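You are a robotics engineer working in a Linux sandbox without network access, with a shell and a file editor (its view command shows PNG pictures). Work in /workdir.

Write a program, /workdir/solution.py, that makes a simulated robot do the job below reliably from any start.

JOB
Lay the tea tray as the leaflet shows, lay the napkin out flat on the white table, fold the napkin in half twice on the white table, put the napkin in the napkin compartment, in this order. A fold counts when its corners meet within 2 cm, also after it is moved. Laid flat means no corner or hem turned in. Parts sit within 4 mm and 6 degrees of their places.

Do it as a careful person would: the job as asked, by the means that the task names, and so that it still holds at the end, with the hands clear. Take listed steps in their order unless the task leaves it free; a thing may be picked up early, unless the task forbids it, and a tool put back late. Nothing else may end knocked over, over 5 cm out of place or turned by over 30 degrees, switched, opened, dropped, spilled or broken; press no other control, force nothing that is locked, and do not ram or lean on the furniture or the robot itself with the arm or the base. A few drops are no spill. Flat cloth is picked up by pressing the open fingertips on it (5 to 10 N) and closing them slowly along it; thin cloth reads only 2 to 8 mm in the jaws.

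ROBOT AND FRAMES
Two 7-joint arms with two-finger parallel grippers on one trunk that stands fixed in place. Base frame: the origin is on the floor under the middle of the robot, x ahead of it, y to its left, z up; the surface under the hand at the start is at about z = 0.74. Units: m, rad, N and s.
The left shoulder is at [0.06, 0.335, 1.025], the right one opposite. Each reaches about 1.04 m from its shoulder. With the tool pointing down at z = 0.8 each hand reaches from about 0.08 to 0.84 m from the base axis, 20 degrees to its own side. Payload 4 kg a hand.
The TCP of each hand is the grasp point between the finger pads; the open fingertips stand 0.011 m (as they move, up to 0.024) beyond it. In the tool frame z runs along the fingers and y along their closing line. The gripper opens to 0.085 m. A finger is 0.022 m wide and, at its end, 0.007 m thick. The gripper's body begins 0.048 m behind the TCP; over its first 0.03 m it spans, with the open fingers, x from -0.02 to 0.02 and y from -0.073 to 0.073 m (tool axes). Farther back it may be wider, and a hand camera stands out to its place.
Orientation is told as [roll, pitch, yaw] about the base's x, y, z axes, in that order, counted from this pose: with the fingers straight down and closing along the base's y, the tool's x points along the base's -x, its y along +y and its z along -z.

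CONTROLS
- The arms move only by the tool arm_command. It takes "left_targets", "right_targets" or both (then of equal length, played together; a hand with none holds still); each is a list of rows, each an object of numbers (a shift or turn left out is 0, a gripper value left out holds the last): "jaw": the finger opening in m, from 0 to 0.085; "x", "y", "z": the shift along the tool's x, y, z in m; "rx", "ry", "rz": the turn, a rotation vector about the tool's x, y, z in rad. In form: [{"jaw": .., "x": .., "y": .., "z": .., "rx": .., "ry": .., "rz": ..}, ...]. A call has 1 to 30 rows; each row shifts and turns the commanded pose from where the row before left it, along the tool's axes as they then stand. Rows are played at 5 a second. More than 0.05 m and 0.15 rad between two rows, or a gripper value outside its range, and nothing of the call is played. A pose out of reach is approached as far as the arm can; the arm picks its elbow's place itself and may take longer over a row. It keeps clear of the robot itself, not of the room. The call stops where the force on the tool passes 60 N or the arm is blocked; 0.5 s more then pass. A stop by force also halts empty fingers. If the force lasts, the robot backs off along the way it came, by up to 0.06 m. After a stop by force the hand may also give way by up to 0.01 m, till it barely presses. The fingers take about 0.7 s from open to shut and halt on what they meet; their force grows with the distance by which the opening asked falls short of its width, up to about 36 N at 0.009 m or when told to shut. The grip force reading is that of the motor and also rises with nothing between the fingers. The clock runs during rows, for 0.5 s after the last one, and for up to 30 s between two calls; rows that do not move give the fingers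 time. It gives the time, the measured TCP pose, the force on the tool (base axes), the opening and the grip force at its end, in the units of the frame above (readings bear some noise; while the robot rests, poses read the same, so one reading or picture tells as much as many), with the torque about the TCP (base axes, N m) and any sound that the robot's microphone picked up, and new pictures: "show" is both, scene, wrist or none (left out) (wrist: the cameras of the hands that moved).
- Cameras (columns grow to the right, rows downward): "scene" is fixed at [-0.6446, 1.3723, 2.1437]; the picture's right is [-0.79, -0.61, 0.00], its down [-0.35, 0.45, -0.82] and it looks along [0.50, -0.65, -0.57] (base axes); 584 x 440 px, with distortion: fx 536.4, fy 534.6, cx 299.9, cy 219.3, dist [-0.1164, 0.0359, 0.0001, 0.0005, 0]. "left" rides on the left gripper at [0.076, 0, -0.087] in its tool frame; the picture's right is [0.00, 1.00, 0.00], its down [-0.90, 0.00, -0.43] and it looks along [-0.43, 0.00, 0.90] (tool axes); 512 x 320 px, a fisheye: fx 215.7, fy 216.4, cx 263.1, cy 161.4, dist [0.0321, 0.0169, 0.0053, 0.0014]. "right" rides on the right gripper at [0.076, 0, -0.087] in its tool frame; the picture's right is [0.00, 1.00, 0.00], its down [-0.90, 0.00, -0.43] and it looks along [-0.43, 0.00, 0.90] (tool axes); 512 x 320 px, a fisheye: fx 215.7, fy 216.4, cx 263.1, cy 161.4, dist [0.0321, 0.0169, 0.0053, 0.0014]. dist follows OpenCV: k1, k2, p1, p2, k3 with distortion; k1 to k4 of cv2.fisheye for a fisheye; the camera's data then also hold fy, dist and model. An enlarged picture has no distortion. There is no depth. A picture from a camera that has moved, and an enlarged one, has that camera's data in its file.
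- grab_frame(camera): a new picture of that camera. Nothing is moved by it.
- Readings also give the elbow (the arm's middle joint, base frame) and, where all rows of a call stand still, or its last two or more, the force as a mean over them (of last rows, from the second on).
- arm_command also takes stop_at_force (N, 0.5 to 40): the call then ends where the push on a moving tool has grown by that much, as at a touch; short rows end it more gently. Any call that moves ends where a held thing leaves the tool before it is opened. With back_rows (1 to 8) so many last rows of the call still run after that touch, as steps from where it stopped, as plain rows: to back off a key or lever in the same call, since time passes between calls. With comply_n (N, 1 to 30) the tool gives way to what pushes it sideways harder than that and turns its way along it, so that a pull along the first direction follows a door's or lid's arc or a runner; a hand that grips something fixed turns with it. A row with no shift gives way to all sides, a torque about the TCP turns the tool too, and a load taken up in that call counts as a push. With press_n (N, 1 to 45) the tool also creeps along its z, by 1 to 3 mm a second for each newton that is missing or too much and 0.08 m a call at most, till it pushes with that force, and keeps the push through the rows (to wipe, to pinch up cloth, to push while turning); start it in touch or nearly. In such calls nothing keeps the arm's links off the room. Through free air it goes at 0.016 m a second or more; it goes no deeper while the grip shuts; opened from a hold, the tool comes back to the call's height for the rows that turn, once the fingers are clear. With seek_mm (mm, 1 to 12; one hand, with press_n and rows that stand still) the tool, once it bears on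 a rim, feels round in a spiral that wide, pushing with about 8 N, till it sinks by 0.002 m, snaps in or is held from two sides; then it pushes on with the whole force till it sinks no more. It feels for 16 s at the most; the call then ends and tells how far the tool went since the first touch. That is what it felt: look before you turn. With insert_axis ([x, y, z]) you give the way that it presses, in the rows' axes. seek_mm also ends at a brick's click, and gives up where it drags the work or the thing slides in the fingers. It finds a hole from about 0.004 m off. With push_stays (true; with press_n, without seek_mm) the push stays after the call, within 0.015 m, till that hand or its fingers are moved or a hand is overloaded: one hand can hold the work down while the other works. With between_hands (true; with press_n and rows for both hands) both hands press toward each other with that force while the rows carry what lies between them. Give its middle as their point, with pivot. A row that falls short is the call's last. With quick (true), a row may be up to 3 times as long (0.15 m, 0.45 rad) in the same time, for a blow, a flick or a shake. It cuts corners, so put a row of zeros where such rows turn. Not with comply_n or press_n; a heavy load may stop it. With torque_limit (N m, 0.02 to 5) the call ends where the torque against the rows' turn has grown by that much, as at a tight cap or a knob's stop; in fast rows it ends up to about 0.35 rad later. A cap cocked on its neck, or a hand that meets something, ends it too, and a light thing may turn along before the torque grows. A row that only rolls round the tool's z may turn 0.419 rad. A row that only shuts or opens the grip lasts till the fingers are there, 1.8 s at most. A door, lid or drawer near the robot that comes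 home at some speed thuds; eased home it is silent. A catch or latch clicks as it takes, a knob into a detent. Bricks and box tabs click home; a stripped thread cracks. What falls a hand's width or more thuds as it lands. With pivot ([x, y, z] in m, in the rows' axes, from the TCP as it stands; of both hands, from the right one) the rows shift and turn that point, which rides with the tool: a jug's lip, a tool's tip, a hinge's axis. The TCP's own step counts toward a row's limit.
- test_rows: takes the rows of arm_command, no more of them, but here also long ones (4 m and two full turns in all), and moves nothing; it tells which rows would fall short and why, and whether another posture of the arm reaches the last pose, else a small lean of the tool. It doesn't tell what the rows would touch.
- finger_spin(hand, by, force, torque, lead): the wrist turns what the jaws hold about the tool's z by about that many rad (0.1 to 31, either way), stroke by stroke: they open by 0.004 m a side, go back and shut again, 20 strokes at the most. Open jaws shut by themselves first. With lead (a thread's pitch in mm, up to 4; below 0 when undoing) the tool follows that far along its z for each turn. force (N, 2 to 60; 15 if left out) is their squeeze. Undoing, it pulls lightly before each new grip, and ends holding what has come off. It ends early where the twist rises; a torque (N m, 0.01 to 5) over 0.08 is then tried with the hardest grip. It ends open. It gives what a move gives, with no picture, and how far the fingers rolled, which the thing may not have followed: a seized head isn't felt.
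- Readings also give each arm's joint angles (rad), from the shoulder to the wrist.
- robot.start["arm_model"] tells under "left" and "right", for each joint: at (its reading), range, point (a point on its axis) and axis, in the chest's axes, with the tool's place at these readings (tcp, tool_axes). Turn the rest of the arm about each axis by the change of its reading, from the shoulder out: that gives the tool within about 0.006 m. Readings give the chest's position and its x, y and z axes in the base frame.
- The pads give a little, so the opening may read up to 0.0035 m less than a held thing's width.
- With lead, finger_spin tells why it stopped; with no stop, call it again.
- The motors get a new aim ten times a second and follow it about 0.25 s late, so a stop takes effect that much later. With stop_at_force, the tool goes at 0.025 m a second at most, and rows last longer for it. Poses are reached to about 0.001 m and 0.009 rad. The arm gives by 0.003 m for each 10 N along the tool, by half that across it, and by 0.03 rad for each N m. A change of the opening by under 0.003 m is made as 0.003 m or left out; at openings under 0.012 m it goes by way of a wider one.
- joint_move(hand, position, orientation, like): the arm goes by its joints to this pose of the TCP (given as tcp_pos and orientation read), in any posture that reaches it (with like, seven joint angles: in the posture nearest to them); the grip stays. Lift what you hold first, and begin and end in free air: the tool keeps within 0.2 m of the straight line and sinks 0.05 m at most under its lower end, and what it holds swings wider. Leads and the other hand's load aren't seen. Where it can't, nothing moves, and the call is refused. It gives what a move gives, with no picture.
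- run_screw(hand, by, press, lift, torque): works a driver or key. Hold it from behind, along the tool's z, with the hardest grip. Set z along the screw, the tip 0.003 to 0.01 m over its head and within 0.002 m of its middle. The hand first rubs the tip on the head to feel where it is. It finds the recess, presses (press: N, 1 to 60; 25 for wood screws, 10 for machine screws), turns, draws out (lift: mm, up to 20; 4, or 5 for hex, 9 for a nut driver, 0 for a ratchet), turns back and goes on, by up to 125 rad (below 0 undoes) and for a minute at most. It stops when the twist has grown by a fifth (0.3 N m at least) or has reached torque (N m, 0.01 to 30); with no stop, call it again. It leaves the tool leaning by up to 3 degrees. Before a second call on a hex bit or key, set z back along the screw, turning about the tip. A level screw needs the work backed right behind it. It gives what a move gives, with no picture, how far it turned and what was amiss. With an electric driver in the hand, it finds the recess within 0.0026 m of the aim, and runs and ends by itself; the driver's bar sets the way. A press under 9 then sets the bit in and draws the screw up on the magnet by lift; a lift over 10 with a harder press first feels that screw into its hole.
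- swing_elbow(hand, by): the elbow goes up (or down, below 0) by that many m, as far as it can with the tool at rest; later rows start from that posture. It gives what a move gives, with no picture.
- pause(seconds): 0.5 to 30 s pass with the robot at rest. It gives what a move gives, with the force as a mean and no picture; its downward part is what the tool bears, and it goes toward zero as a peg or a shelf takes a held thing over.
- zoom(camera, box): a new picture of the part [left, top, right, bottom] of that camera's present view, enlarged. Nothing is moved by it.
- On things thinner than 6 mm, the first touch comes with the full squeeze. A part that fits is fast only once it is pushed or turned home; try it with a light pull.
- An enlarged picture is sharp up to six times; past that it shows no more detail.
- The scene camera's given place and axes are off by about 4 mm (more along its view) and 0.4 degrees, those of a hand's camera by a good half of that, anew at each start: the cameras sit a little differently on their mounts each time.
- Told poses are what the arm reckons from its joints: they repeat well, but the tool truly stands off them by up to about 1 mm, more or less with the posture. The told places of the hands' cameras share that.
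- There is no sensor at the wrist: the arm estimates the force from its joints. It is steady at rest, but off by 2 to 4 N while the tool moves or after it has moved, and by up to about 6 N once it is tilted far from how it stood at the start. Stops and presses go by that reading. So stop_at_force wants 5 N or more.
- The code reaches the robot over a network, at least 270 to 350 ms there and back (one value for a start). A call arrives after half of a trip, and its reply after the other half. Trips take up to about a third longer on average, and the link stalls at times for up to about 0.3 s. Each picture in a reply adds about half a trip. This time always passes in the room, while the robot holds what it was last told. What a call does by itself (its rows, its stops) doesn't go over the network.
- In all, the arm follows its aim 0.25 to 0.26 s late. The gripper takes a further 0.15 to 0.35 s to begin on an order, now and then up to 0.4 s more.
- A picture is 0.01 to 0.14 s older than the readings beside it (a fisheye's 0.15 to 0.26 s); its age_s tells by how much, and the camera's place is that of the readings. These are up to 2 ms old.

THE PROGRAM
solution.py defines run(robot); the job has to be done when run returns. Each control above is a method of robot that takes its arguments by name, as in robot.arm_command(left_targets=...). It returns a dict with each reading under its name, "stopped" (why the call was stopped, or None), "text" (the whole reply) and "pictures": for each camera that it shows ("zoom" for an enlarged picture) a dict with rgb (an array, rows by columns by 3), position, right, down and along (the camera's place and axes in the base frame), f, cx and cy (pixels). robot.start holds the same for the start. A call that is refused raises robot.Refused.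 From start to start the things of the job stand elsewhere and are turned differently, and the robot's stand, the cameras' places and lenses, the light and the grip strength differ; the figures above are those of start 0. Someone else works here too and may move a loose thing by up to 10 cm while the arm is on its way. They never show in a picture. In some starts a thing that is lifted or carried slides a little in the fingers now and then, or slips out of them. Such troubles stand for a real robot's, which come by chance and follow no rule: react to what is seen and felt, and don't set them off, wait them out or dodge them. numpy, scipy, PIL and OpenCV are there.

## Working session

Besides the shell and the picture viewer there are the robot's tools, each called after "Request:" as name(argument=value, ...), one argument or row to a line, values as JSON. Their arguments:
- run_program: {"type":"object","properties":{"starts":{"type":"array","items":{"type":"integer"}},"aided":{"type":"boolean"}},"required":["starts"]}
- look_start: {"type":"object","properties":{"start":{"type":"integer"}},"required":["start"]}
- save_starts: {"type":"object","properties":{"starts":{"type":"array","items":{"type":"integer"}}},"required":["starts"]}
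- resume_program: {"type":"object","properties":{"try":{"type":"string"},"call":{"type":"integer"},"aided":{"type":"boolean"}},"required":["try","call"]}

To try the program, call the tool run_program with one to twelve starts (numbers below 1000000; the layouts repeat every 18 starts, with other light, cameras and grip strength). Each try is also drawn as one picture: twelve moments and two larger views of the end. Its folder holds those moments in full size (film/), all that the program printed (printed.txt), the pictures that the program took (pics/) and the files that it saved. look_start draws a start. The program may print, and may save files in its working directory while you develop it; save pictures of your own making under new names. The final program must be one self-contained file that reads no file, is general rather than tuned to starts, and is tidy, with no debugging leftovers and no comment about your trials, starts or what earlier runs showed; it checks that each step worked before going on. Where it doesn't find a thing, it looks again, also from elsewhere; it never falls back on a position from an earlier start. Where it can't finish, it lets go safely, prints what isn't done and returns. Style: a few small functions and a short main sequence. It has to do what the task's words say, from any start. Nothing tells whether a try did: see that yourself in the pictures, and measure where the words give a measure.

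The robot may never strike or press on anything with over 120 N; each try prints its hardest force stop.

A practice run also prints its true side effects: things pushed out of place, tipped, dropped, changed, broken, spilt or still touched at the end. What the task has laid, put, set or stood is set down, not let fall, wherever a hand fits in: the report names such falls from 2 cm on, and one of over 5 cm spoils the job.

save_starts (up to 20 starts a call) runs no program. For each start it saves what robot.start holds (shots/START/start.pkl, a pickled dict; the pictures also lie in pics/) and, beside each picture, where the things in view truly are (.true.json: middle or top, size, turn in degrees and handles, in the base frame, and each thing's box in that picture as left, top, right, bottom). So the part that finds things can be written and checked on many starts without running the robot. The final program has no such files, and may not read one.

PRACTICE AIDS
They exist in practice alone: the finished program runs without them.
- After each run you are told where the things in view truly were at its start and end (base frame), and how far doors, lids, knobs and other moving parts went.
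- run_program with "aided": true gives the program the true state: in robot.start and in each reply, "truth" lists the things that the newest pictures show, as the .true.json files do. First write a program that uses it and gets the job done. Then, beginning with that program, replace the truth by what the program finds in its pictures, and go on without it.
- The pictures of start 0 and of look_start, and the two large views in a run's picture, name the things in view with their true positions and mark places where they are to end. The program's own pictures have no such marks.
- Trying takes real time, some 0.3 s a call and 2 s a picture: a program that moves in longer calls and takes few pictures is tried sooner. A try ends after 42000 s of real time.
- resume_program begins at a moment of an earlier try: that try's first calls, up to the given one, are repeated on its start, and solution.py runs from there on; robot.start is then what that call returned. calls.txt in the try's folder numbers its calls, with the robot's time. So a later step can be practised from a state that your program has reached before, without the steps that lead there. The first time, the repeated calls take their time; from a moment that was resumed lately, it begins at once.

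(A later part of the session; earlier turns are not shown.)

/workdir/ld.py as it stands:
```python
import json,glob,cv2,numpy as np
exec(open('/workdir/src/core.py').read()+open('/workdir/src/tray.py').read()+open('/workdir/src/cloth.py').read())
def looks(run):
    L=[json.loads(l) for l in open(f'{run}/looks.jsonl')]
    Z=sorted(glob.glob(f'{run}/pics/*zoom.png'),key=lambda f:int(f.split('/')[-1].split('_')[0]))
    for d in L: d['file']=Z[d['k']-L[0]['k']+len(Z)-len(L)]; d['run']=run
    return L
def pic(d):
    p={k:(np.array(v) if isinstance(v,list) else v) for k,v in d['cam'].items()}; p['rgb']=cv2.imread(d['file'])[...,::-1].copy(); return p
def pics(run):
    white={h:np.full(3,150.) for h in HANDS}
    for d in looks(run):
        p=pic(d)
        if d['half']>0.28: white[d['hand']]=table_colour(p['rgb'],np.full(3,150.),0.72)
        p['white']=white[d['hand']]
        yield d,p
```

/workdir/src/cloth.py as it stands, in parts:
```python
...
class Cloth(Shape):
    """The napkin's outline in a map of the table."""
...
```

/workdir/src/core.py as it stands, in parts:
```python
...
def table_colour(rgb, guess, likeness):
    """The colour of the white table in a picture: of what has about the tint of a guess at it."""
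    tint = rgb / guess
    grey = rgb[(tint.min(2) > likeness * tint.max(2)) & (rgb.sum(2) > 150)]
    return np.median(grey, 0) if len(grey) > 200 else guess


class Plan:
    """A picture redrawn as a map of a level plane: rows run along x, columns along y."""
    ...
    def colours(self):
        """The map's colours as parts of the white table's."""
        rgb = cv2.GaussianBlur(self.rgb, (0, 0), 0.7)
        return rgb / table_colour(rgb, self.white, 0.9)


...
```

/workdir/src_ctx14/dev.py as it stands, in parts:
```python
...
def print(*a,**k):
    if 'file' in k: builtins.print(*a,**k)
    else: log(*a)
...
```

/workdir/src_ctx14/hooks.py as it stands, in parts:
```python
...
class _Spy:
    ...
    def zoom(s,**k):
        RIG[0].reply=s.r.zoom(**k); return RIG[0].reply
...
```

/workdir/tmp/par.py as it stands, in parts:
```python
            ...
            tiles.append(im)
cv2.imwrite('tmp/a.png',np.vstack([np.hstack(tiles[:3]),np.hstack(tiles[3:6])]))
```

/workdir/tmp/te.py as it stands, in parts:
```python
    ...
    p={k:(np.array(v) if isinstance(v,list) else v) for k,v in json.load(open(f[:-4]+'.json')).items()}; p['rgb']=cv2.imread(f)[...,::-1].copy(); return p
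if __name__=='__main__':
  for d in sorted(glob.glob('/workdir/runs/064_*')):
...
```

Request:
run_program(
  starts=[200,201,202,203,204,205,206,207,208,209,210,211],
)

```text
start 200: the program ran to its end; ended at 4086 s after 1387 calls; force stops 0; side effects: none; picture: runs/079_start200/film.png
truly, at the start (base frame, m): coaster middle [0.547, -0.357, 0.748], turned -9.0 degrees; teacup middle [0.65, -0.443, 0.773], turned 155.0 degrees; teacup cover middle [0.483, -0.519, 0.753], turned 31.0 degrees; sugar pot middle [0.875, -0.331, 0.761], turned -6.0 degrees; sugar pot lid middle [0.605, -0.556, 0.753], turned -175.0 degrees; creamer middle [0.759, -0.413, 0.766], turned -24.0 degrees; napkin middle [0.585, 0.082, 0.758], its own corners [[0.624, 0.098, 0.741], [0.577, 0.166, 0.744], [0.513, 0.071, 0.763], [0.655, 0.009, 0.741]], 23% lying open; white table top [0.695, 0.02, 0.74], turned 90.0 degrees; napkin compartment top [0.495, -0.18, 0.746], turned -90.0 degrees; tea tray middle [0.555, -0.18, 0.749], turned -90.0 degrees; leaflet middle [0.891, -0.06, 0.873], turned -80.0 degrees
truly, at the end (base frame, m): coaster middle [0.66, -0.251, 0.754], turned -9.0 degrees; teacup middle [0.658, -0.252, 0.788], turned 155.0 degrees; teacup cover middle [0.659, -0.252, 0.828], turned 31.0 degrees; sugar pot middle [0.66, -0.176, 0.767], turned -65.0 degrees; sugar pot lid middle [0.659, -0.177, 0.795], turned -175.0 degrees; creamer middle [0.659, -0.106, 0.772], turned -90.0 degrees; napkin middle [0.482, -0.175, 0.754], its own corners [[0.433, -0.103, 0.76], [0.431, -0.104, 0.756], [0.432, -0.102, 0.747], [0.431, -0.111, 0.747]], 23% lying open; white table top [0.695, 0.02, 0.74], turned 90.0 degrees; napkin compartment top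 [0.495, -0.18, 0.746], turned -90.0 degrees; tea tray middle [0.555, -0.18, 0.749], turned -90.0 degrees; leaflet middle [0.891, -0.06, 0.873], turned -80.0 degrees
Spreading the napkin: the left hand has no proper hold of the napkin
Spreading the napkin: the right hand has no proper hold of the napkin
The tray is laid and the folded napkin lies in its compartment.

start 201: the program ran to its end; ended at 768 s after 317 calls; force stops 0; side effects: none; picture: runs/079_start201/film.png
truly, at the start (base frame, m): coaster middle [0.467, -0.528, 0.748], turned -74.0 degrees; teacup middle [0.689, -0.342, 0.773], turned -92.0 degrees; teacup cover middle [0.527, -0.423, 0.753], turned 123.0 degrees; sugar pot middle [0.817, -0.382, 0.761], turned -69.0 degrees; sugar pot lid middle [0.581, -0.314, 0.753], turned 122.0 degrees; creamer middle [0.686, -0.474, 0.766], turned -137.0 degrees; napkin middle [0.533, 0.193, 0.757], its own corners [[0.596, 0.203, 0.741], [0.561, 0.266, 0.755], [0.448, 0.284, 0.744], [0.58, 0.165, 0.741]], 22% lying open; white table top [0.745, 0.07, 0.74], turned 90.0 degrees; napkin compartment top [0.545, -0.13, 0.746], turned -90.0 degrees; tea tray middle [0.605, -0.13, 0.749], turned -90.0 degrees
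truly, at the end (base frame, m): coaster middle [0.71, -0.202, 0.754], turned -74.0 degrees; teacup middle [0.71, -0.202, 0.788], turned -95.0 degrees; teacup cover middle [0.709, -0.202, 0.828], turned 123.0 degrees; sugar pot middle [0.71, -0.126, 0.767], turned -128.0 degrees; sugar pot lid middle [0.71, -0.127, 0.795], turned 123.0 degrees; creamer middle [0.709, -0.055, 0.772], turned -89.0 degrees; napkin middle [0.528, -0.129, 0.754], its own corners [[0.471, -0.066, 0.752], [0.473, -0.062, 0.747], [0.478, -0.053, 0.751], [0.476, -0.068, 0.75]], 25% lying open; white table top [0.745, 0.07, 0.74], turned 90.0 degrees; napkin compartment top [0.545, -0.13, 0.746], turned -90.0 degrees; tea tray middle [0.605, -0.13, 0.749], turned -90.0 degrees; leaflet middle [0.894, -0.096, 0.873], turned -88.0 degrees
Laying the teacup: the teacup is not where it was
The tray is laid and the folded napkin lies in its compartment.

start 202: the program ran to its end; ended at 3610 s after 1260 calls; force stops 0; side effects: none; picture: runs/079_start202/film.png
truly, at the start (base frame, m): coaster middle [0.405, -0.452, 0.748], turned 19.0 degrees; teacup middle [0.485, -0.381, 0.773], turned 88.0 degrees; teacup cover middle [0.543, -0.584, 0.753], turned -167.0 degrees; sugar pot middle [0.666, -0.355, 0.761], turned -56.0 degrees; sugar pot lid middle [0.628, -0.443, 0.753], turned 61.0 degrees; creamer middle [0.726, -0.475, 0.766], turned 172.0 degrees; napkin middle [0.47, 0.114, 0.755], its own corners [[0.527, 0.142, 0.741], [0.562, 0.179, 0.754], [0.421, 0.189, 0.741], [0.51, 0.067, 0.741]], 24% lying open; white table top [0.695, 0.02, 0.74], turned 90.0 degrees; napkin compartment top [0.495, -0.18, 0.746], turned -90.0 degrees; tea tray middle [0.555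, -0.18, 0.749], turned -90.0 degrees
truly, at the end (base frame, m): coaster middle [0.66, -0.252, 0.754], turned 11.0 degrees; teacup middle [0.661, -0.253, 0.788], turned 89.0 degrees; teacup cover middle [0.661, -0.253, 0.828], turned -167.0 degrees; sugar pot middle [0.66, -0.177, 0.767], turned -56.0 degrees; sugar pot lid middle [0.661, -0.177, 0.795], turned 61.0 degrees; creamer middle [0.66, -0.106, 0.772], turned -90.0 degrees; napkin middle [0.617, 0.143, 0.744], its own corners [[0.643, 0.26, 0.747], [0.697, 0.017, 0.741], [0.493, 0.014, 0.741], [0.498, 0.276, 0.741]], 76% lying open; white table top [0.695, 0.02, 0.74], turned 90.0 degrees; napkin compartment top [0.495, -0.18, 0.746], turned -90.0 degrees; leaflet middle [0.882, -0.08, 0.873], turned -98.0 degrees; tea tray middle [0.555, -0.18, 0.749], turned -90.0 degrees
Laying the coaster: the coaster is not where it was
Spreading the napkin: the left hand has no proper hold of the napkin
Spreading the napkin: the left hand has no proper hold of the napkin
Spreading the napkin: stopped in row 1 (left hand): the held thing left the tool; the commanded pose is now the measured one
Spreading the napkin: the napkin would not come loose
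Spreading the napkin: the left hand has no proper hold of the napkin
Stopped, as the napkin would not lie flat. Not done: lay the napkin flat, fold it twice and put it in its compartment; check the tray

start 203: the program ran to its end; ended at 2538 s after 966 calls; force stops 0; side effects: none; picture: runs/079_start203/film.png
truly, at the start (base frame, m): coaster middle [0.348, -0.352, 0.748], turned 33.0 degrees; teacup middle [0.452, -0.306, 0.773], turned 22.0 degrees; teacup cover middle [0.317, -0.481, 0.753], turned -88.0 degrees; sugar pot middle [0.55, -0.309, 0.761], turned -9.0 degrees; sugar pot lid middle [0.614, -0.463, 0.753], turned 15.0 degrees; creamer middle [0.39, -0.471, 0.766], turned -130.0 degrees; napkin middle [0.411, 0.18, 0.762], its own corners [[0.465, 0.207, 0.741], [0.393, 0.261, 0.753], [0.35, 0.23, 0.741], [0.453, 0.183, 0.77]], 19% lying open; white table top [0.595, 0.07, 0.74], turned 90.0 degrees; napkin compartment top [0.395, -0.13, 0.746], turned -90.0 degrees; tea tray middle [0.455, -0.13, 0.749], turned -90.0 degrees; leaflet middle [0.791, -0.004, 0.873], turned -81.0 degrees
truly, at the end (base frame, m): coaster middle [0.558, -0.203, 0.754], turned 33.0 degrees; teacup middle [0.557, -0.203, 0.788], turned 23.0 degrees; teacup cover middle [0.558, -0.202, 0.828], turned -87.0 degrees; sugar pot middle [0.557, -0.127, 0.767], turned -9.0 degrees; sugar pot lid middle [0.556, -0.126, 0.795], turned 16.0 degrees; creamer middle [0.557, -0.055, 0.772], turned -90.0 degrees; napkin middle [0.378, -0.121, 0.756], its own corners [[0.319, -0.059, 0.747], [0.325, -0.056, 0.748], [0.328, -0.049, 0.747], [0.338, -0.069, 0.746]], 24% lying open; white table top [0.595, 0.07, 0.74], turned 90.0 degrees; napkin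 compartment top [0.394, -0.13, 0.746], turned -90.0 degrees; tea tray middle [0.455, -0.13, 0.749], turned -90.0 degrees; leaflet middle [0.791, -0.004, 0.873], turned -81.0 degrees
Spreading the napkin: the napkin is out of a hand's reach
Spreading the napkin: the left hand could not take a corner
The tray is laid and the folded napkin lies in its compartment.

start 204: the program ran to its end; ended at 1132 s after 445 calls; force stops 0; side effects: none; picture: runs/079_start204/film.png
truly, at the start (base frame, m): coaster middle [0.442, -0.368, 0.748], turned 110.0 degrees; teacup middle [0.564, -0.359, 0.773], turned 159.0 degrees; teacup cover middle [0.468, -0.464, 0.753], turned 102.0 degrees; sugar pot middle [0.672, -0.334, 0.761], turned 48.0 degrees; sugar pot lid middle [0.71, -0.469, 0.753], turned -171.0 degrees; creamer middle [0.552, -0.527, 0.766], turned 165.0 degrees; napkin middle [0.6, 0.236, 0.759], its own corners [[0.65, 0.241, 0.741], [0.605, 0.327, 0.741], [0.568, 0.289, 0.764], [0.624, 0.122, 0.742]], 20% lying open; white table top [0.695, 0.07, 0.74], turned 90.0 degrees; napkin compartment top [0.495, -0.13, 0.746], turned -90.0 degrees; tea tray middle [0.555, -0.13, 0.749], turned -90.0 degrees; leaflet middle [0.862, -0.03, 0.873], turned -94.0 degrees
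truly, at the end (base frame, m): coaster middle [0.659, -0.203, 0.754], turned 110.0 degrees; teacup middle [0.658, -0.202, 0.788], turned 159.0 degrees; teacup cover middle [0.658, -0.202, 0.828], turned 102.0 degrees; sugar pot middle [0.659, -0.127, 0.767], turned 58.0 degrees; sugar pot lid middle [0.66, -0.126, 0.795], turned -170.0 degrees; creamer middle [0.659, -0.056, 0.772], turned -89.0 degrees; napkin middle [0.475, -0.123, 0.753], its own corners [[0.423, -0.058, 0.748], [0.429, -0.058, 0.748], [0.432, -0.054, 0.747], [0.432, -0.057, 0.747]], 22% lying open; white table top [0.695, 0.07, 0.74], turned 90.0 degrees; napkin compartment top [0.494, -0.13, 0.746], turned -90.0 degrees; tea tray middle [0.555, -0.13, 0.749], turned -90.0 degrees; leaflet middle [0.862, -0.03, 0.873], turned -94.0 degrees
Spreading the napkin: the napkin is out of a hand's reach
The tray is laid and the folded napkin lies in its compartment.

start 205: the program ran to its end; ended at 1445 s after 541 calls; force stops 0; side effects: none; picture: runs/079_start205/film.png
truly, at the start (base frame, m): coaster middle [0.618, -0.35, 0.748], turned -149.0 degrees; teacup middle [0.797, -0.225, 0.773], turned -95.0 degrees; teacup cover middle [0.496, -0.379, 0.753], turned 51.0 degrees; sugar pot middle [0.604, -0.241, 0.761], turned 2.0 degrees; sugar pot lid middle [0.63, -0.475, 0.753], turned 136.0 degrees; creamer middle [0.423, -0.244, 0.766], turned 80.0 degrees; napkin middle [0.423, 0.24, 0.76], its own corners [[0.477, 0.258, 0.741], [0.423, 0.329, 0.744], [0.374, 0.301, 0.741], [0.437, 0.124, 0.778]], 24% lying open; white table top [0.645, 0.12, 0.74], turned 90.0 degrees; napkin compartment top [0.445, -0.08, 0.746], turned -90.0 degrees; tea tray middle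 [0.505, -0.08, 0.749], turned -90.0 degrees; leaflet middle [0.862, 0.088, 0.873], turned -90.0 degrees
truly, at the end (base frame, m): coaster middle [0.609, -0.151, 0.754], turned -146.0 degrees; teacup middle [0.61, -0.151, 0.788], turned -94.0 degrees; teacup cover middle [0.61, -0.151, 0.828], turned 51.0 degrees; sugar pot middle [0.609, -0.076, 0.767], turned 133.0 degrees; sugar pot lid middle [0.608, -0.075, 0.795], turned 136.0 degrees; creamer middle [0.61, -0.006, 0.772], turned -89.0 degrees; napkin middle [0.438, -0.074, 0.75], its own corners [[0.384, -0.004, 0.753], [0.38, -0.014, 0.752], [0.38, -0.005, 0.75], [0.377, -0.007, 0.75]], 25% lying open; white table top [0.645, 0.12, 0.74], turned 90.0 degrees; napkin compartment top [0.444, -0.08, 0.746], turned -90.0 degrees; tea tray middle [0.505, -0.08, 0.749], turned -90.0 degrees; leaflet middle [0.862, 0.088, 0.873], turned -90.0 degrees
Folding and stowing the napkin: the corners of the folded napkin do not meet
The tray is laid and the folded napkin lies in its compartment.

start 206: the program ran to its end; ended at 1087 s after 417 calls; force stops 0; side effects: none; picture: runs/079_start206/film.png
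truly, at the start (base frame, m): coaster middle [0.485, -0.452, 0.748], turned 29.0 degrees; teacup middle [0.852, -0.365, 0.773], turned 41.0 degrees; teacup cover middle [0.387, -0.534, 0.753], turned 77.0 degrees; sugar pot middle [0.731, -0.432, 0.761], turned -66.0 degrees; sugar pot lid middle [0.604, -0.47, 0.753], turned -89.0 degrees; creamer middle [0.636, -0.566, 0.766], turned -174.0 degrees; napkin middle [0.542, 0.113, 0.763], its own corners [[0.588, 0.136, 0.741], [0.51, 0.189, 0.741], [0.485, 0.142, 0.748], [0.609, 0.034, 0.741]], 19% lying open; white table top [0.695, -0.03, 0.74], turned 90.0 degrees; napkin compartment top [0.495, -0.23, 0.746], turned -90.0 degrees; leaflet middle [0.857, -0.049, 0.873], turned -93.0 degrees; tea tray middle [0.555, -0.23, 0.749], turned -90.0 degrees
truly, at the end (base frame, m): coaster middle [0.659, -0.303, 0.754], turned 29.0 degrees; teacup middle [0.659, -0.302, 0.788], turned 40.0 degrees; teacup cover middle [0.659, -0.303, 0.828], turned 75.0 degrees; sugar pot middle [0.659, -0.227, 0.767], turned -65.0 degrees; sugar pot lid middle [0.66, -0.226, 0.795], turned -89.0 degrees; creamer middle [0.659, -0.154, 0.772], turned -88.0 degrees; napkin middle [0.492, -0.232, 0.753], its own corners [[0.43, -0.161, 0.747], [0.497, -0.257, 0.748], [0.428, -0.16, 0.75], [0.429, -0.167, 0.747]], 24% lying open; white table top [0.695, -0.03, 0.74], turned 90.0 degrees; napkin compartment top [0.495, -0.23, 0.746], turned -90.0 degrees; tea tray middle [0.555, -0.23, 0.749], turned -90.0 degrees; leaflet middle [0.857, -0.049, 0.873], turned -93.0 degrees
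Laying the creamer: the creamer is not where it was
The tray is laid and the folded napkin lies in its compartment.

start 207: the program ran to its end; ended at 2597 s after 916 calls; force stops 0; side effects: none; picture: runs/079_start207/film.png
truly, at the start (base frame, m): coaster middle [0.509, -0.327, 0.748], turned -88.0 degrees; teacup middle [0.65, -0.315, 0.773], turned -100.0 degrees; teacup cover middle [0.425, -0.523, 0.753], turned -146.0 degrees; sugar pot middle [0.548, -0.449, 0.761], turned -147.0 degrees; sugar pot lid middle [0.751, -0.512, 0.753], turned 20.0 degrees; creamer middle [0.893, -0.309, 0.766], turned 158.0 degrees; napkin middle [0.536, 0.14, 0.758], its own corners [[0.586, 0.166, 0.741], [0.542, 0.241, 0.741], [0.456, 0.149, 0.741], [0.618, 0.098, 0.741]], 25% lying open; white table top [0.745, 0.07, 0.74], turned 90.0 degrees; napkin compartment top [0.545, -0.13, 0.746], turned -90.0 degrees; tea tray middle [0.605, -0.13, 0.749], turned -90.0 degrees; leaflet middle [0.92, -0.017, 0.873], turned -98.0 degrees
truly, at the end (base frame, m): coaster middle [0.71, -0.202, 0.754], turned -87.0 degrees; teacup middle [0.71, -0.203, 0.788], turned -96.0 degrees; teacup cover middle [0.71, -0.203, 0.828], turned -146.0 degrees; sugar pot middle [0.71, -0.125, 0.767], turned -147.0 degrees; sugar pot lid middle [0.71, -0.124, 0.795], turned 24.0 degrees; creamer middle [0.709, -0.056, 0.772], turned -90.0 degrees; napkin middle [0.529, -0.127, 0.755], its own corners [[0.481, -0.05, 0.754], [0.48, -0.064, 0.746], [0.475, -0.063, 0.758], [0.475, -0.065, 0.756]], 25% lying open; white table top [0.745, 0.07, 0.74], turned 90.0 degrees; napkin compartment top [0.545, -0.13, 0.746], turned -90.0 degrees; tea tray middle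 [0.605, -0.13, 0.749], turned -90.0 degrees; leaflet middle [0.92, -0.017, 0.873], turned -98.0 degrees
Spreading the napkin: the left hand has no proper hold of the napkin
Spreading the napkin: the right hand has no proper hold of the napkin
Spreading the napkin: the right hand has no proper hold of the napkin
Spreading the napkin: the napkin would not come loose
Spreading the napkin: the left hand could not take a corner
Spreading the napkin: the right hand has no proper hold of the napkin
The tray is laid and the folded napkin lies in its compartment.

start 208: the program ran to its end; ended at 1051 s after 396 calls; force stops 0; side effects: none; picture: runs/079_start208/film.png
truly, at the start (base frame, m): coaster middle [0.501, -0.371, 0.748], turned 152.0 degrees; teacup middle [0.406, -0.492, 0.773], turned 65.0 degrees; teacup cover middle [0.585, -0.502, 0.753], turned -44.0 degrees; sugar pot middle [0.619, -0.294, 0.761], turned -8.0 degrees; sugar pot lid middle [0.682, -0.468, 0.753], turned -154.0 degrees; creamer middle [0.386, -0.398, 0.766], turned 34.0 degrees; napkin middle [0.499, 0.202, 0.759], its own corners [[0.547, 0.233, 0.741], [0.515, 0.319, 0.759], [0.427, 0.17, 0.741], [0.555, 0.15, 0.741]], 21% lying open; white table top [0.645, 0.07, 0.74], turned 90.0 degrees; napkin compartment top [0.445, -0.13, 0.746], turned -90.0 degrees; tea tray middle [0.505, -0.13, 0.749], turned -90.0 degrees; leaflet middle [0.813, -0.147, 0.873], turned -83.0 degrees
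truly, at the end (base frame, m): coaster middle [0.609, -0.202, 0.754], turned 152.0 degrees; teacup middle [0.61, -0.202, 0.788], turned 65.0 degrees; teacup cover middle [0.61, -0.202, 0.828], turned -44.0 degrees; sugar pot middle [0.609, -0.127, 0.767], turned 112.0 degrees; sugar pot lid middle [0.61, -0.127, 0.795], turned -154.0 degrees; creamer middle [0.609, -0.055, 0.772], turned -89.0 degrees; napkin middle [0.432, -0.129, 0.754], its own corners [[0.382, -0.059, 0.747], [0.377, -0.064, 0.747], [0.373, -0.066, 0.751], [0.38, -0.061, 0.747]], 24% lying open; white table top [0.645, 0.07, 0.74], turned 90.0 degrees; napkin compartment top [0.444, -0.13, 0.746], turned -90.0 degrees; tea tray middle [0.505, -0.13, 0.749], turned -90.0 degrees; leaflet middle [0.813, -0.147, 0.873], turned -83.0 degrees
Laying the sugar pot lid: the sugar pot lid has been moved
The tray is laid and the folded napkin lies in its compartment.

start 209: the program ran to its end; ended at 909 s after 349 calls; force stops 0; side effects: none; picture: runs/079_start209/film.png
truly, at the start (base frame, m): coaster middle [0.495, -0.423, 0.748], turned -164.0 degrees; teacup middle [0.682, -0.505, 0.773], turned -80.0 degrees; teacup cover middle [0.427, -0.532, 0.753], turned 66.0 degrees; sugar pot middle [0.569, -0.511, 0.761], turned -166.0 degrees; sugar pot lid middle [0.647, -0.429, 0.753], turned -12.0 degrees; creamer middle [0.534, -0.599, 0.766], turned -174.0 degrees; napkin middle [0.521, 0.013, 0.762], its own corners [[0.576, 0.032, 0.741], [0.522, 0.092, 0.743], [0.476, 0.076, 0.744], [0.513, -0.061, 0.769]], 23% lying open; white table top [0.645, -0.03, 0.74], turned 90.0 degrees; napkin compartment top [0.445, -0.23, 0.746], turned -90.0 degrees; tea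 tray middle [0.505, -0.23, 0.749], turned -90.0 degrees
truly, at the end (base frame, m): coaster middle [0.609, -0.303, 0.754], turned -164.0 degrees; teacup middle [0.611, -0.302, 0.788], turned -80.0 degrees; teacup cover middle [0.61, -0.302, 0.828], turned 66.0 degrees; sugar pot middle [0.609, -0.227, 0.767], turned -166.0 degrees; sugar pot lid middle [0.609, -0.227, 0.795], turned -12.0 degrees; creamer middle [0.61, -0.156, 0.772], turned -90.0 degrees; napkin middle [0.42, -0.221, 0.753], its own corners [[0.383, -0.149, 0.747], [0.379, -0.156, 0.751], [0.376, -0.154, 0.751], [0.383, -0.156, 0.747]], 22% lying open; white table top [0.645, -0.03, 0.74], turned 90.0 degrees; napkin compartment top [0.444, -0.23, 0.746], turned -90.0 degrees; tea tray middle [0.505, -0.23, 0.749], turned -90.0 degrees; leaflet middle [0.828, -0.135, 0.873], turned -95.0 degrees
The tray is laid and the folded napkin lies in its compartment.

start 210: the program ran to its end; ended at 879 s after 360 calls; force stops 0; side effects: none; picture: runs/079_start210/film.png
truly, at the start (base frame, m): coaster middle [0.543, -0.565, 0.748], turned -109.0 degrees; teacup middle [0.568, -0.47, 0.773], turned 114.0 degrees; teacup cover middle [0.372, -0.51, 0.753], turned 176.0 degrees; sugar pot middle [0.716, -0.43, 0.761], turned 135.0 degrees; sugar pot lid middle [0.648, -0.561, 0.753], turned 82.0 degrees; creamer middle [0.4, -0.396, 0.766], turned -74.0 degrees; napkin middle [0.49, 0.098, 0.764], its own corners [[0.541, 0.122, 0.741], [0.493, 0.183, 0.76], [0.429, 0.166, 0.743], [0.544, 0.082, 0.757]], 21% lying open; white table top [0.645, -0.03, 0.74], turned 90.0 degrees; napkin compartment top [0.445, -0.23, 0.746], turned -90.0 degrees; tea tray middle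 [0.505, -0.23, 0.749], turned -90.0 degrees; leaflet middle [0.842, -0.164, 0.873], turned -93.0 degrees
truly, at the end (base frame, m): coaster middle [0.608, -0.301, 0.754], turned -109.0 degrees; teacup middle [0.611, -0.301, 0.788], turned 114.0 degrees; teacup cover middle [0.611, -0.3, 0.828], turned 177.0 degrees; sugar pot middle [0.609, -0.226, 0.767], turned 135.0 degrees; sugar pot lid middle [0.609, -0.226, 0.795], turned 82.0 degrees; creamer middle [0.609, -0.155, 0.772], turned -91.0 degrees; napkin middle [0.429, -0.227, 0.753], its own corners [[0.377, -0.159, 0.75], [0.381, -0.162, 0.747], [0.375, -0.168, 0.75], [0.378, -0.17, 0.749]], 24% lying open; white table top [0.645, -0.03, 0.74], turned 90.0 degrees; napkin compartment top [0.444, -0.23, 0.746], turned -90.0 degrees; tea tray middle [0.505, -0.23, 0.749], turned -90.0 degrees; leaflet middle [0.842, -0.164, 0.873], turned -93.0 degrees
The tray is laid and the folded napkin lies in its compartment.

start 211: the program ran to its end; ended at 921 s after 369 calls; force stops 0; side effects: none; picture: runs/079_start211/film.png
truly, at the start (base frame, m): coaster middle [0.37, -0.367, 0.748], turned -103.0 degrees; teacup middle [0.59, -0.362, 0.773], turned -107.0 degrees; teacup cover middle [0.468, -0.38, 0.753], turned -158.0 degrees; sugar pot middle [0.805, -0.39, 0.761], turned 26.0 degrees; sugar pot lid middle [0.599, -0.563, 0.753], turned 101.0 degrees; creamer middle [0.559, -0.442, 0.766], turned 77.0 degrees; napkin middle [0.513, 0.093, 0.756], its own corners [[0.533, 0.145, 0.741], [0.454, 0.172, 0.741], [0.468, 0.025, 0.742], [0.596, 0.11, 0.752]], 22% lying open; white table top [0.695, 0.02, 0.74], turned 90.0 degrees; napkin compartment top [0.495, -0.18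, 0.746], turned -90.0 degrees; tea tray middle [0.555, -0.18, 0.749], turned -90.0 degrees
truly, at the end (base frame, m): coaster middle [0.66, -0.252, 0.754], turned -102.0 degrees; teacup middle [0.66, -0.253, 0.788], turned -113.0 degrees; teacup cover middle [0.66, -0.252, 0.828], turned -157.0 degrees; sugar pot middle [0.659, -0.176, 0.767], turned 76.0 degrees; sugar pot lid middle [0.66, -0.176, 0.795], turned 101.0 degrees; creamer middle [0.659, -0.106, 0.772], turned -90.0 degrees; napkin middle [0.484, -0.175, 0.749], its own corners [[0.422, -0.111, 0.749], [0.425, -0.102, 0.749], [0.428, -0.104, 0.748], [0.427, -0.106, 0.747]], 26% lying open; white table top [0.695, 0.02, 0.74], turned 90.0 degrees; napkin compartment top [0.495, -0.18, 0.746], turned -90.0 degrees; tea tray middle [0.555, -0.18, 0.749], turned -90.0 degrees; leaflet middle [0.868, -0.047, 0.873], turned -85.0 degrees
Laying the teacup: stopped in row 5 (right hand): the held thing left the tool; the commanded pose is now the measured one
The tray is laid and the folded napkin lies in its compartment.
```

```bash
cd /workdir; cp solution.py tmp/final_079.py; ls runs/079_start206 runs/079_start206/film; ls runs/079_start206/pics | wc -l; ls runs/079_start206/pics | tail -8; cat runs/079_start206/pics/$(ls runs/079_start206/pics | grep json | tail -1); tail -130 runs/079_start206/calls.txt | cut -c1-130 | head -60
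```

```text
runs/079_start206:
calls.txt
film
film.png
pics
printed.txt
solution.py

runs/079_start206/film:
00_0s.png
01_50s.png
02_87s.png
03_130s.png
04_183s.png
05_262s.png
06_331s.png
07_468s.png
08_659s.png
09_818s.png
10_967s.png
11_1087s.png
216
465_zoom.json
465_zoom.png
467_zoom.json
467_zoom.png
469_zoom.json
469_zoom.png
471_zoom.json
471_zoom.png
{"position": [0.6585, -0.1565, 1.0302], "right": [0.2841, -0.9588, -0.0027], "down": [-0.9237, -0.2745, 0.2674], "along": [-0.2571, -0.0735, -0.9636], "f": 783.6, "cx": 260.6, "cy": 505.0, "age_s": 0.23}288 768.1 s arm_command
289 768.4 s zoom
290 772.5 s arm_command
291 776.6 s arm_command
292 788.6 s arm_command
293 791.1 s arm_command
294 793.1 s arm_command
295 794.1 s arm_command
296 796.1 s arm_command
297 798.3 s arm_command
298 802.1 s arm_command
299 805.6 s arm_command
300 805.9 s zoom
301 809.4 s arm_command
302 809.7 s zoom
303 812.6 s arm_command
304 813.0 s zoom
305 815.9 s arm_command
306 816.2 s zoom
307 818.4 s arm_command
308 818.7 s zoom
309 822.0 s arm_command
310 825.4 s arm_command
311 830.4 s arm_command
312 832.6 s arm_command
313 836.5 s arm_command
314 840.1 s arm_command
315 840.4 s zoom
316 843.9 s arm_command
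317 844.2 s zoom
318 847.1 s arm_command
319 847.4 s zoom
320 850.4 s arm_command
321 850.7 s zoom
322 852.8 s arm_command
323 853.1 s zoom
324 858.4 s arm_command
325 868.5 s arm_command
326 870.0 s arm_command
327 873.8 s arm_command
328 880.2 s arm_command
329 882.0 s arm_command
330 886.2 s arm_command
331 888.1 s arm_command
332 892.5 s arm_command
333 897.0 s joint_move
334 900.8 s arm_command
335 901.1 s zoom
336 903.9 s arm_command
337 904.2 s zoom
338 906.4 s arm_command
339 906.7 s zoom
340 909.8 s arm_command
341 910.1 s zoom
342 912.4 s arm_command
343 912.7 s zoom
344 916.7 s arm_command
345 917.0 s zoom
346 920.2 s arm_command
347 920.5 s zoom
```

```bash
cd /workdir; ls -la --time-style=full-iso runs/079_start20[0126]/calls.txt runs/079_start20[0126]/solution.py | cut -c30-; cat > tmp/zm.py <<'EOF'
import sys,glob,cv2,numpy as np
d=sys.argv[1]; a,b=int(sys.argv[2]),int(sys.argv[3]) if len(sys.argv)>3 and sys.argv[3]!='e' else None
S=int(sys.argv[4]) if len(sys.argv)>4 else 300; C=1500//S
Z=sorted(glob.glob(f'runs/{d}/pics/*zoom.png'),key=lambda f:int(f.split('/')[-1].split('_')[0]))
idx=list(range(len(Z)))[a:b]; T=[]
for i in idx:
    im=cv2.imread(Z[i]); s=S/max(im.shape[:2]); im=cv2.resize(im,None,fx=s,fy=s,interpolation=cv2.INTER_AREA)
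    im=cv2.copyMakeBorder(im[:S,:S],0,S-min(S,im.shape[0]),0,S-min(S,im.shape[1]),0); cv2.putText(im,str(i),(3,16),0,0.6,(0,0,255),2); T.append(im)
while len(T)%C: T.append(0*T[0])
cv2.imwrite('tmp/a.png',np.vstack([np.hstack(T[i:i+C]) for i in range(0,len(T),C)])); print(len(Z))
EOF
python3 tmp/zm.py 079_start206 -25 -5
```

```text
4 1970-01-01 00:00:00.000000000 +0000 runs/079_start200/calls.txt
0 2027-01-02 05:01:45.260672135 +0000 runs/079_start200/solution.py
7 1970-01-01 00:00:00.000000000 +0000 runs/079_start201/calls.txt
0 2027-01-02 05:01:47.184384620 +0000 runs/079_start201/solution.py
2 1970-01-01 00:00:00.000000000 +0000 runs/079_start202/calls.txt
0 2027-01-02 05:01:46.174132631 +0000 runs/079_start202/solution.py
9 1970-01-01 00:00:00.000000000 +0000 runs/079_start206/calls.txt
0 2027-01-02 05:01:24.719801339 +0000 runs/079_start206/solution.py
105
```

View /workdir/tmp/a.png

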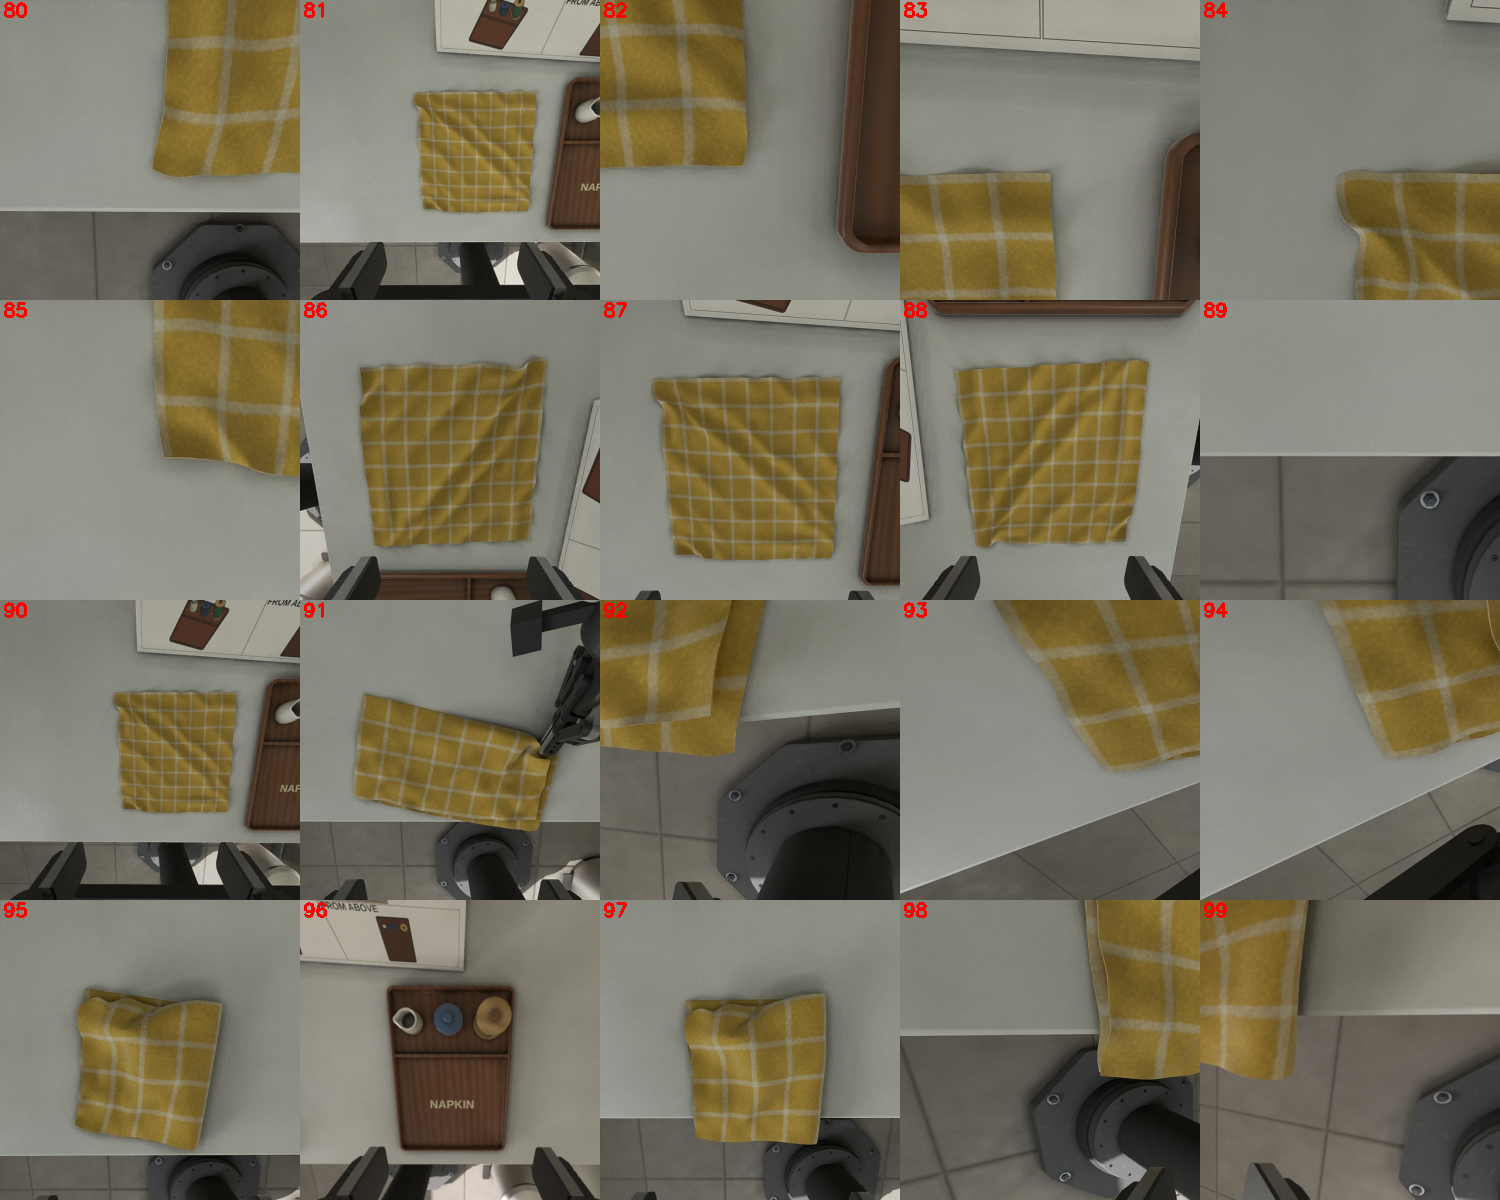

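```bash
cd /workdir && python3 tmp/zm.py 079_start203 -20 -5 && cp tmp/a.png tmp/b.png && cat > tmp/wide.py <<'EOF'
import sys,glob,json,cv2,numpy as np
from ld import *
def zooms(d):
    Z=sorted(glob.glob(f'runs/{d}/pics/*zoom.png'),key=lambda f:int(f.split('/')[-1].split('_')[0]))
    for i,f in enumerate(Z):
        p={k:(np.array(v) if isinstance(v,list) else v) for k,v in json.load(open(f[:-3]+'json')).items()}; p['file']=f; yield i,p
def load(p):
    p['rgb']=cv2.imread(p['file'])[...,::-1].copy(); p['white']=table_colour(p['rgb'],np.full(3,150.),0.72); return p
if __name__=='__main__':
    T=[]
    for i,p in zooms(sys.argv[1]):
        if p['position'][2]>1.19 and p['position'][1]>0 and p['f']<330:
            pl=Plan(load(p),p['position'][:2],0.27,0.742,0.003); im=np.ascontiguousarray(np.clip(pl.colours()[::-1,::-1,::-1]*190,0,255).astype(np.uint8))
            try: s='%.2f'%Cloth(Plan(p,p['position'][:2],0.33,0.742)).share
            except Setback: s='-'
            cv2.putText(im,f'{i} {s}',(2,14),0,0.5,(0,0,255),1); T.append(im)
    T=T[:72]
    while len(T)%9: T.append(0*T[0])
    cv2.imwrite('tmp/a.png',np.vstack([np.hstack(T[i:i+9]) for i in range(0,len(T),9)]))
EOF
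PYTHONPATH=.:$PYTHONPATH python3 tmp/wide.py 079_start202
```

```text
221
```

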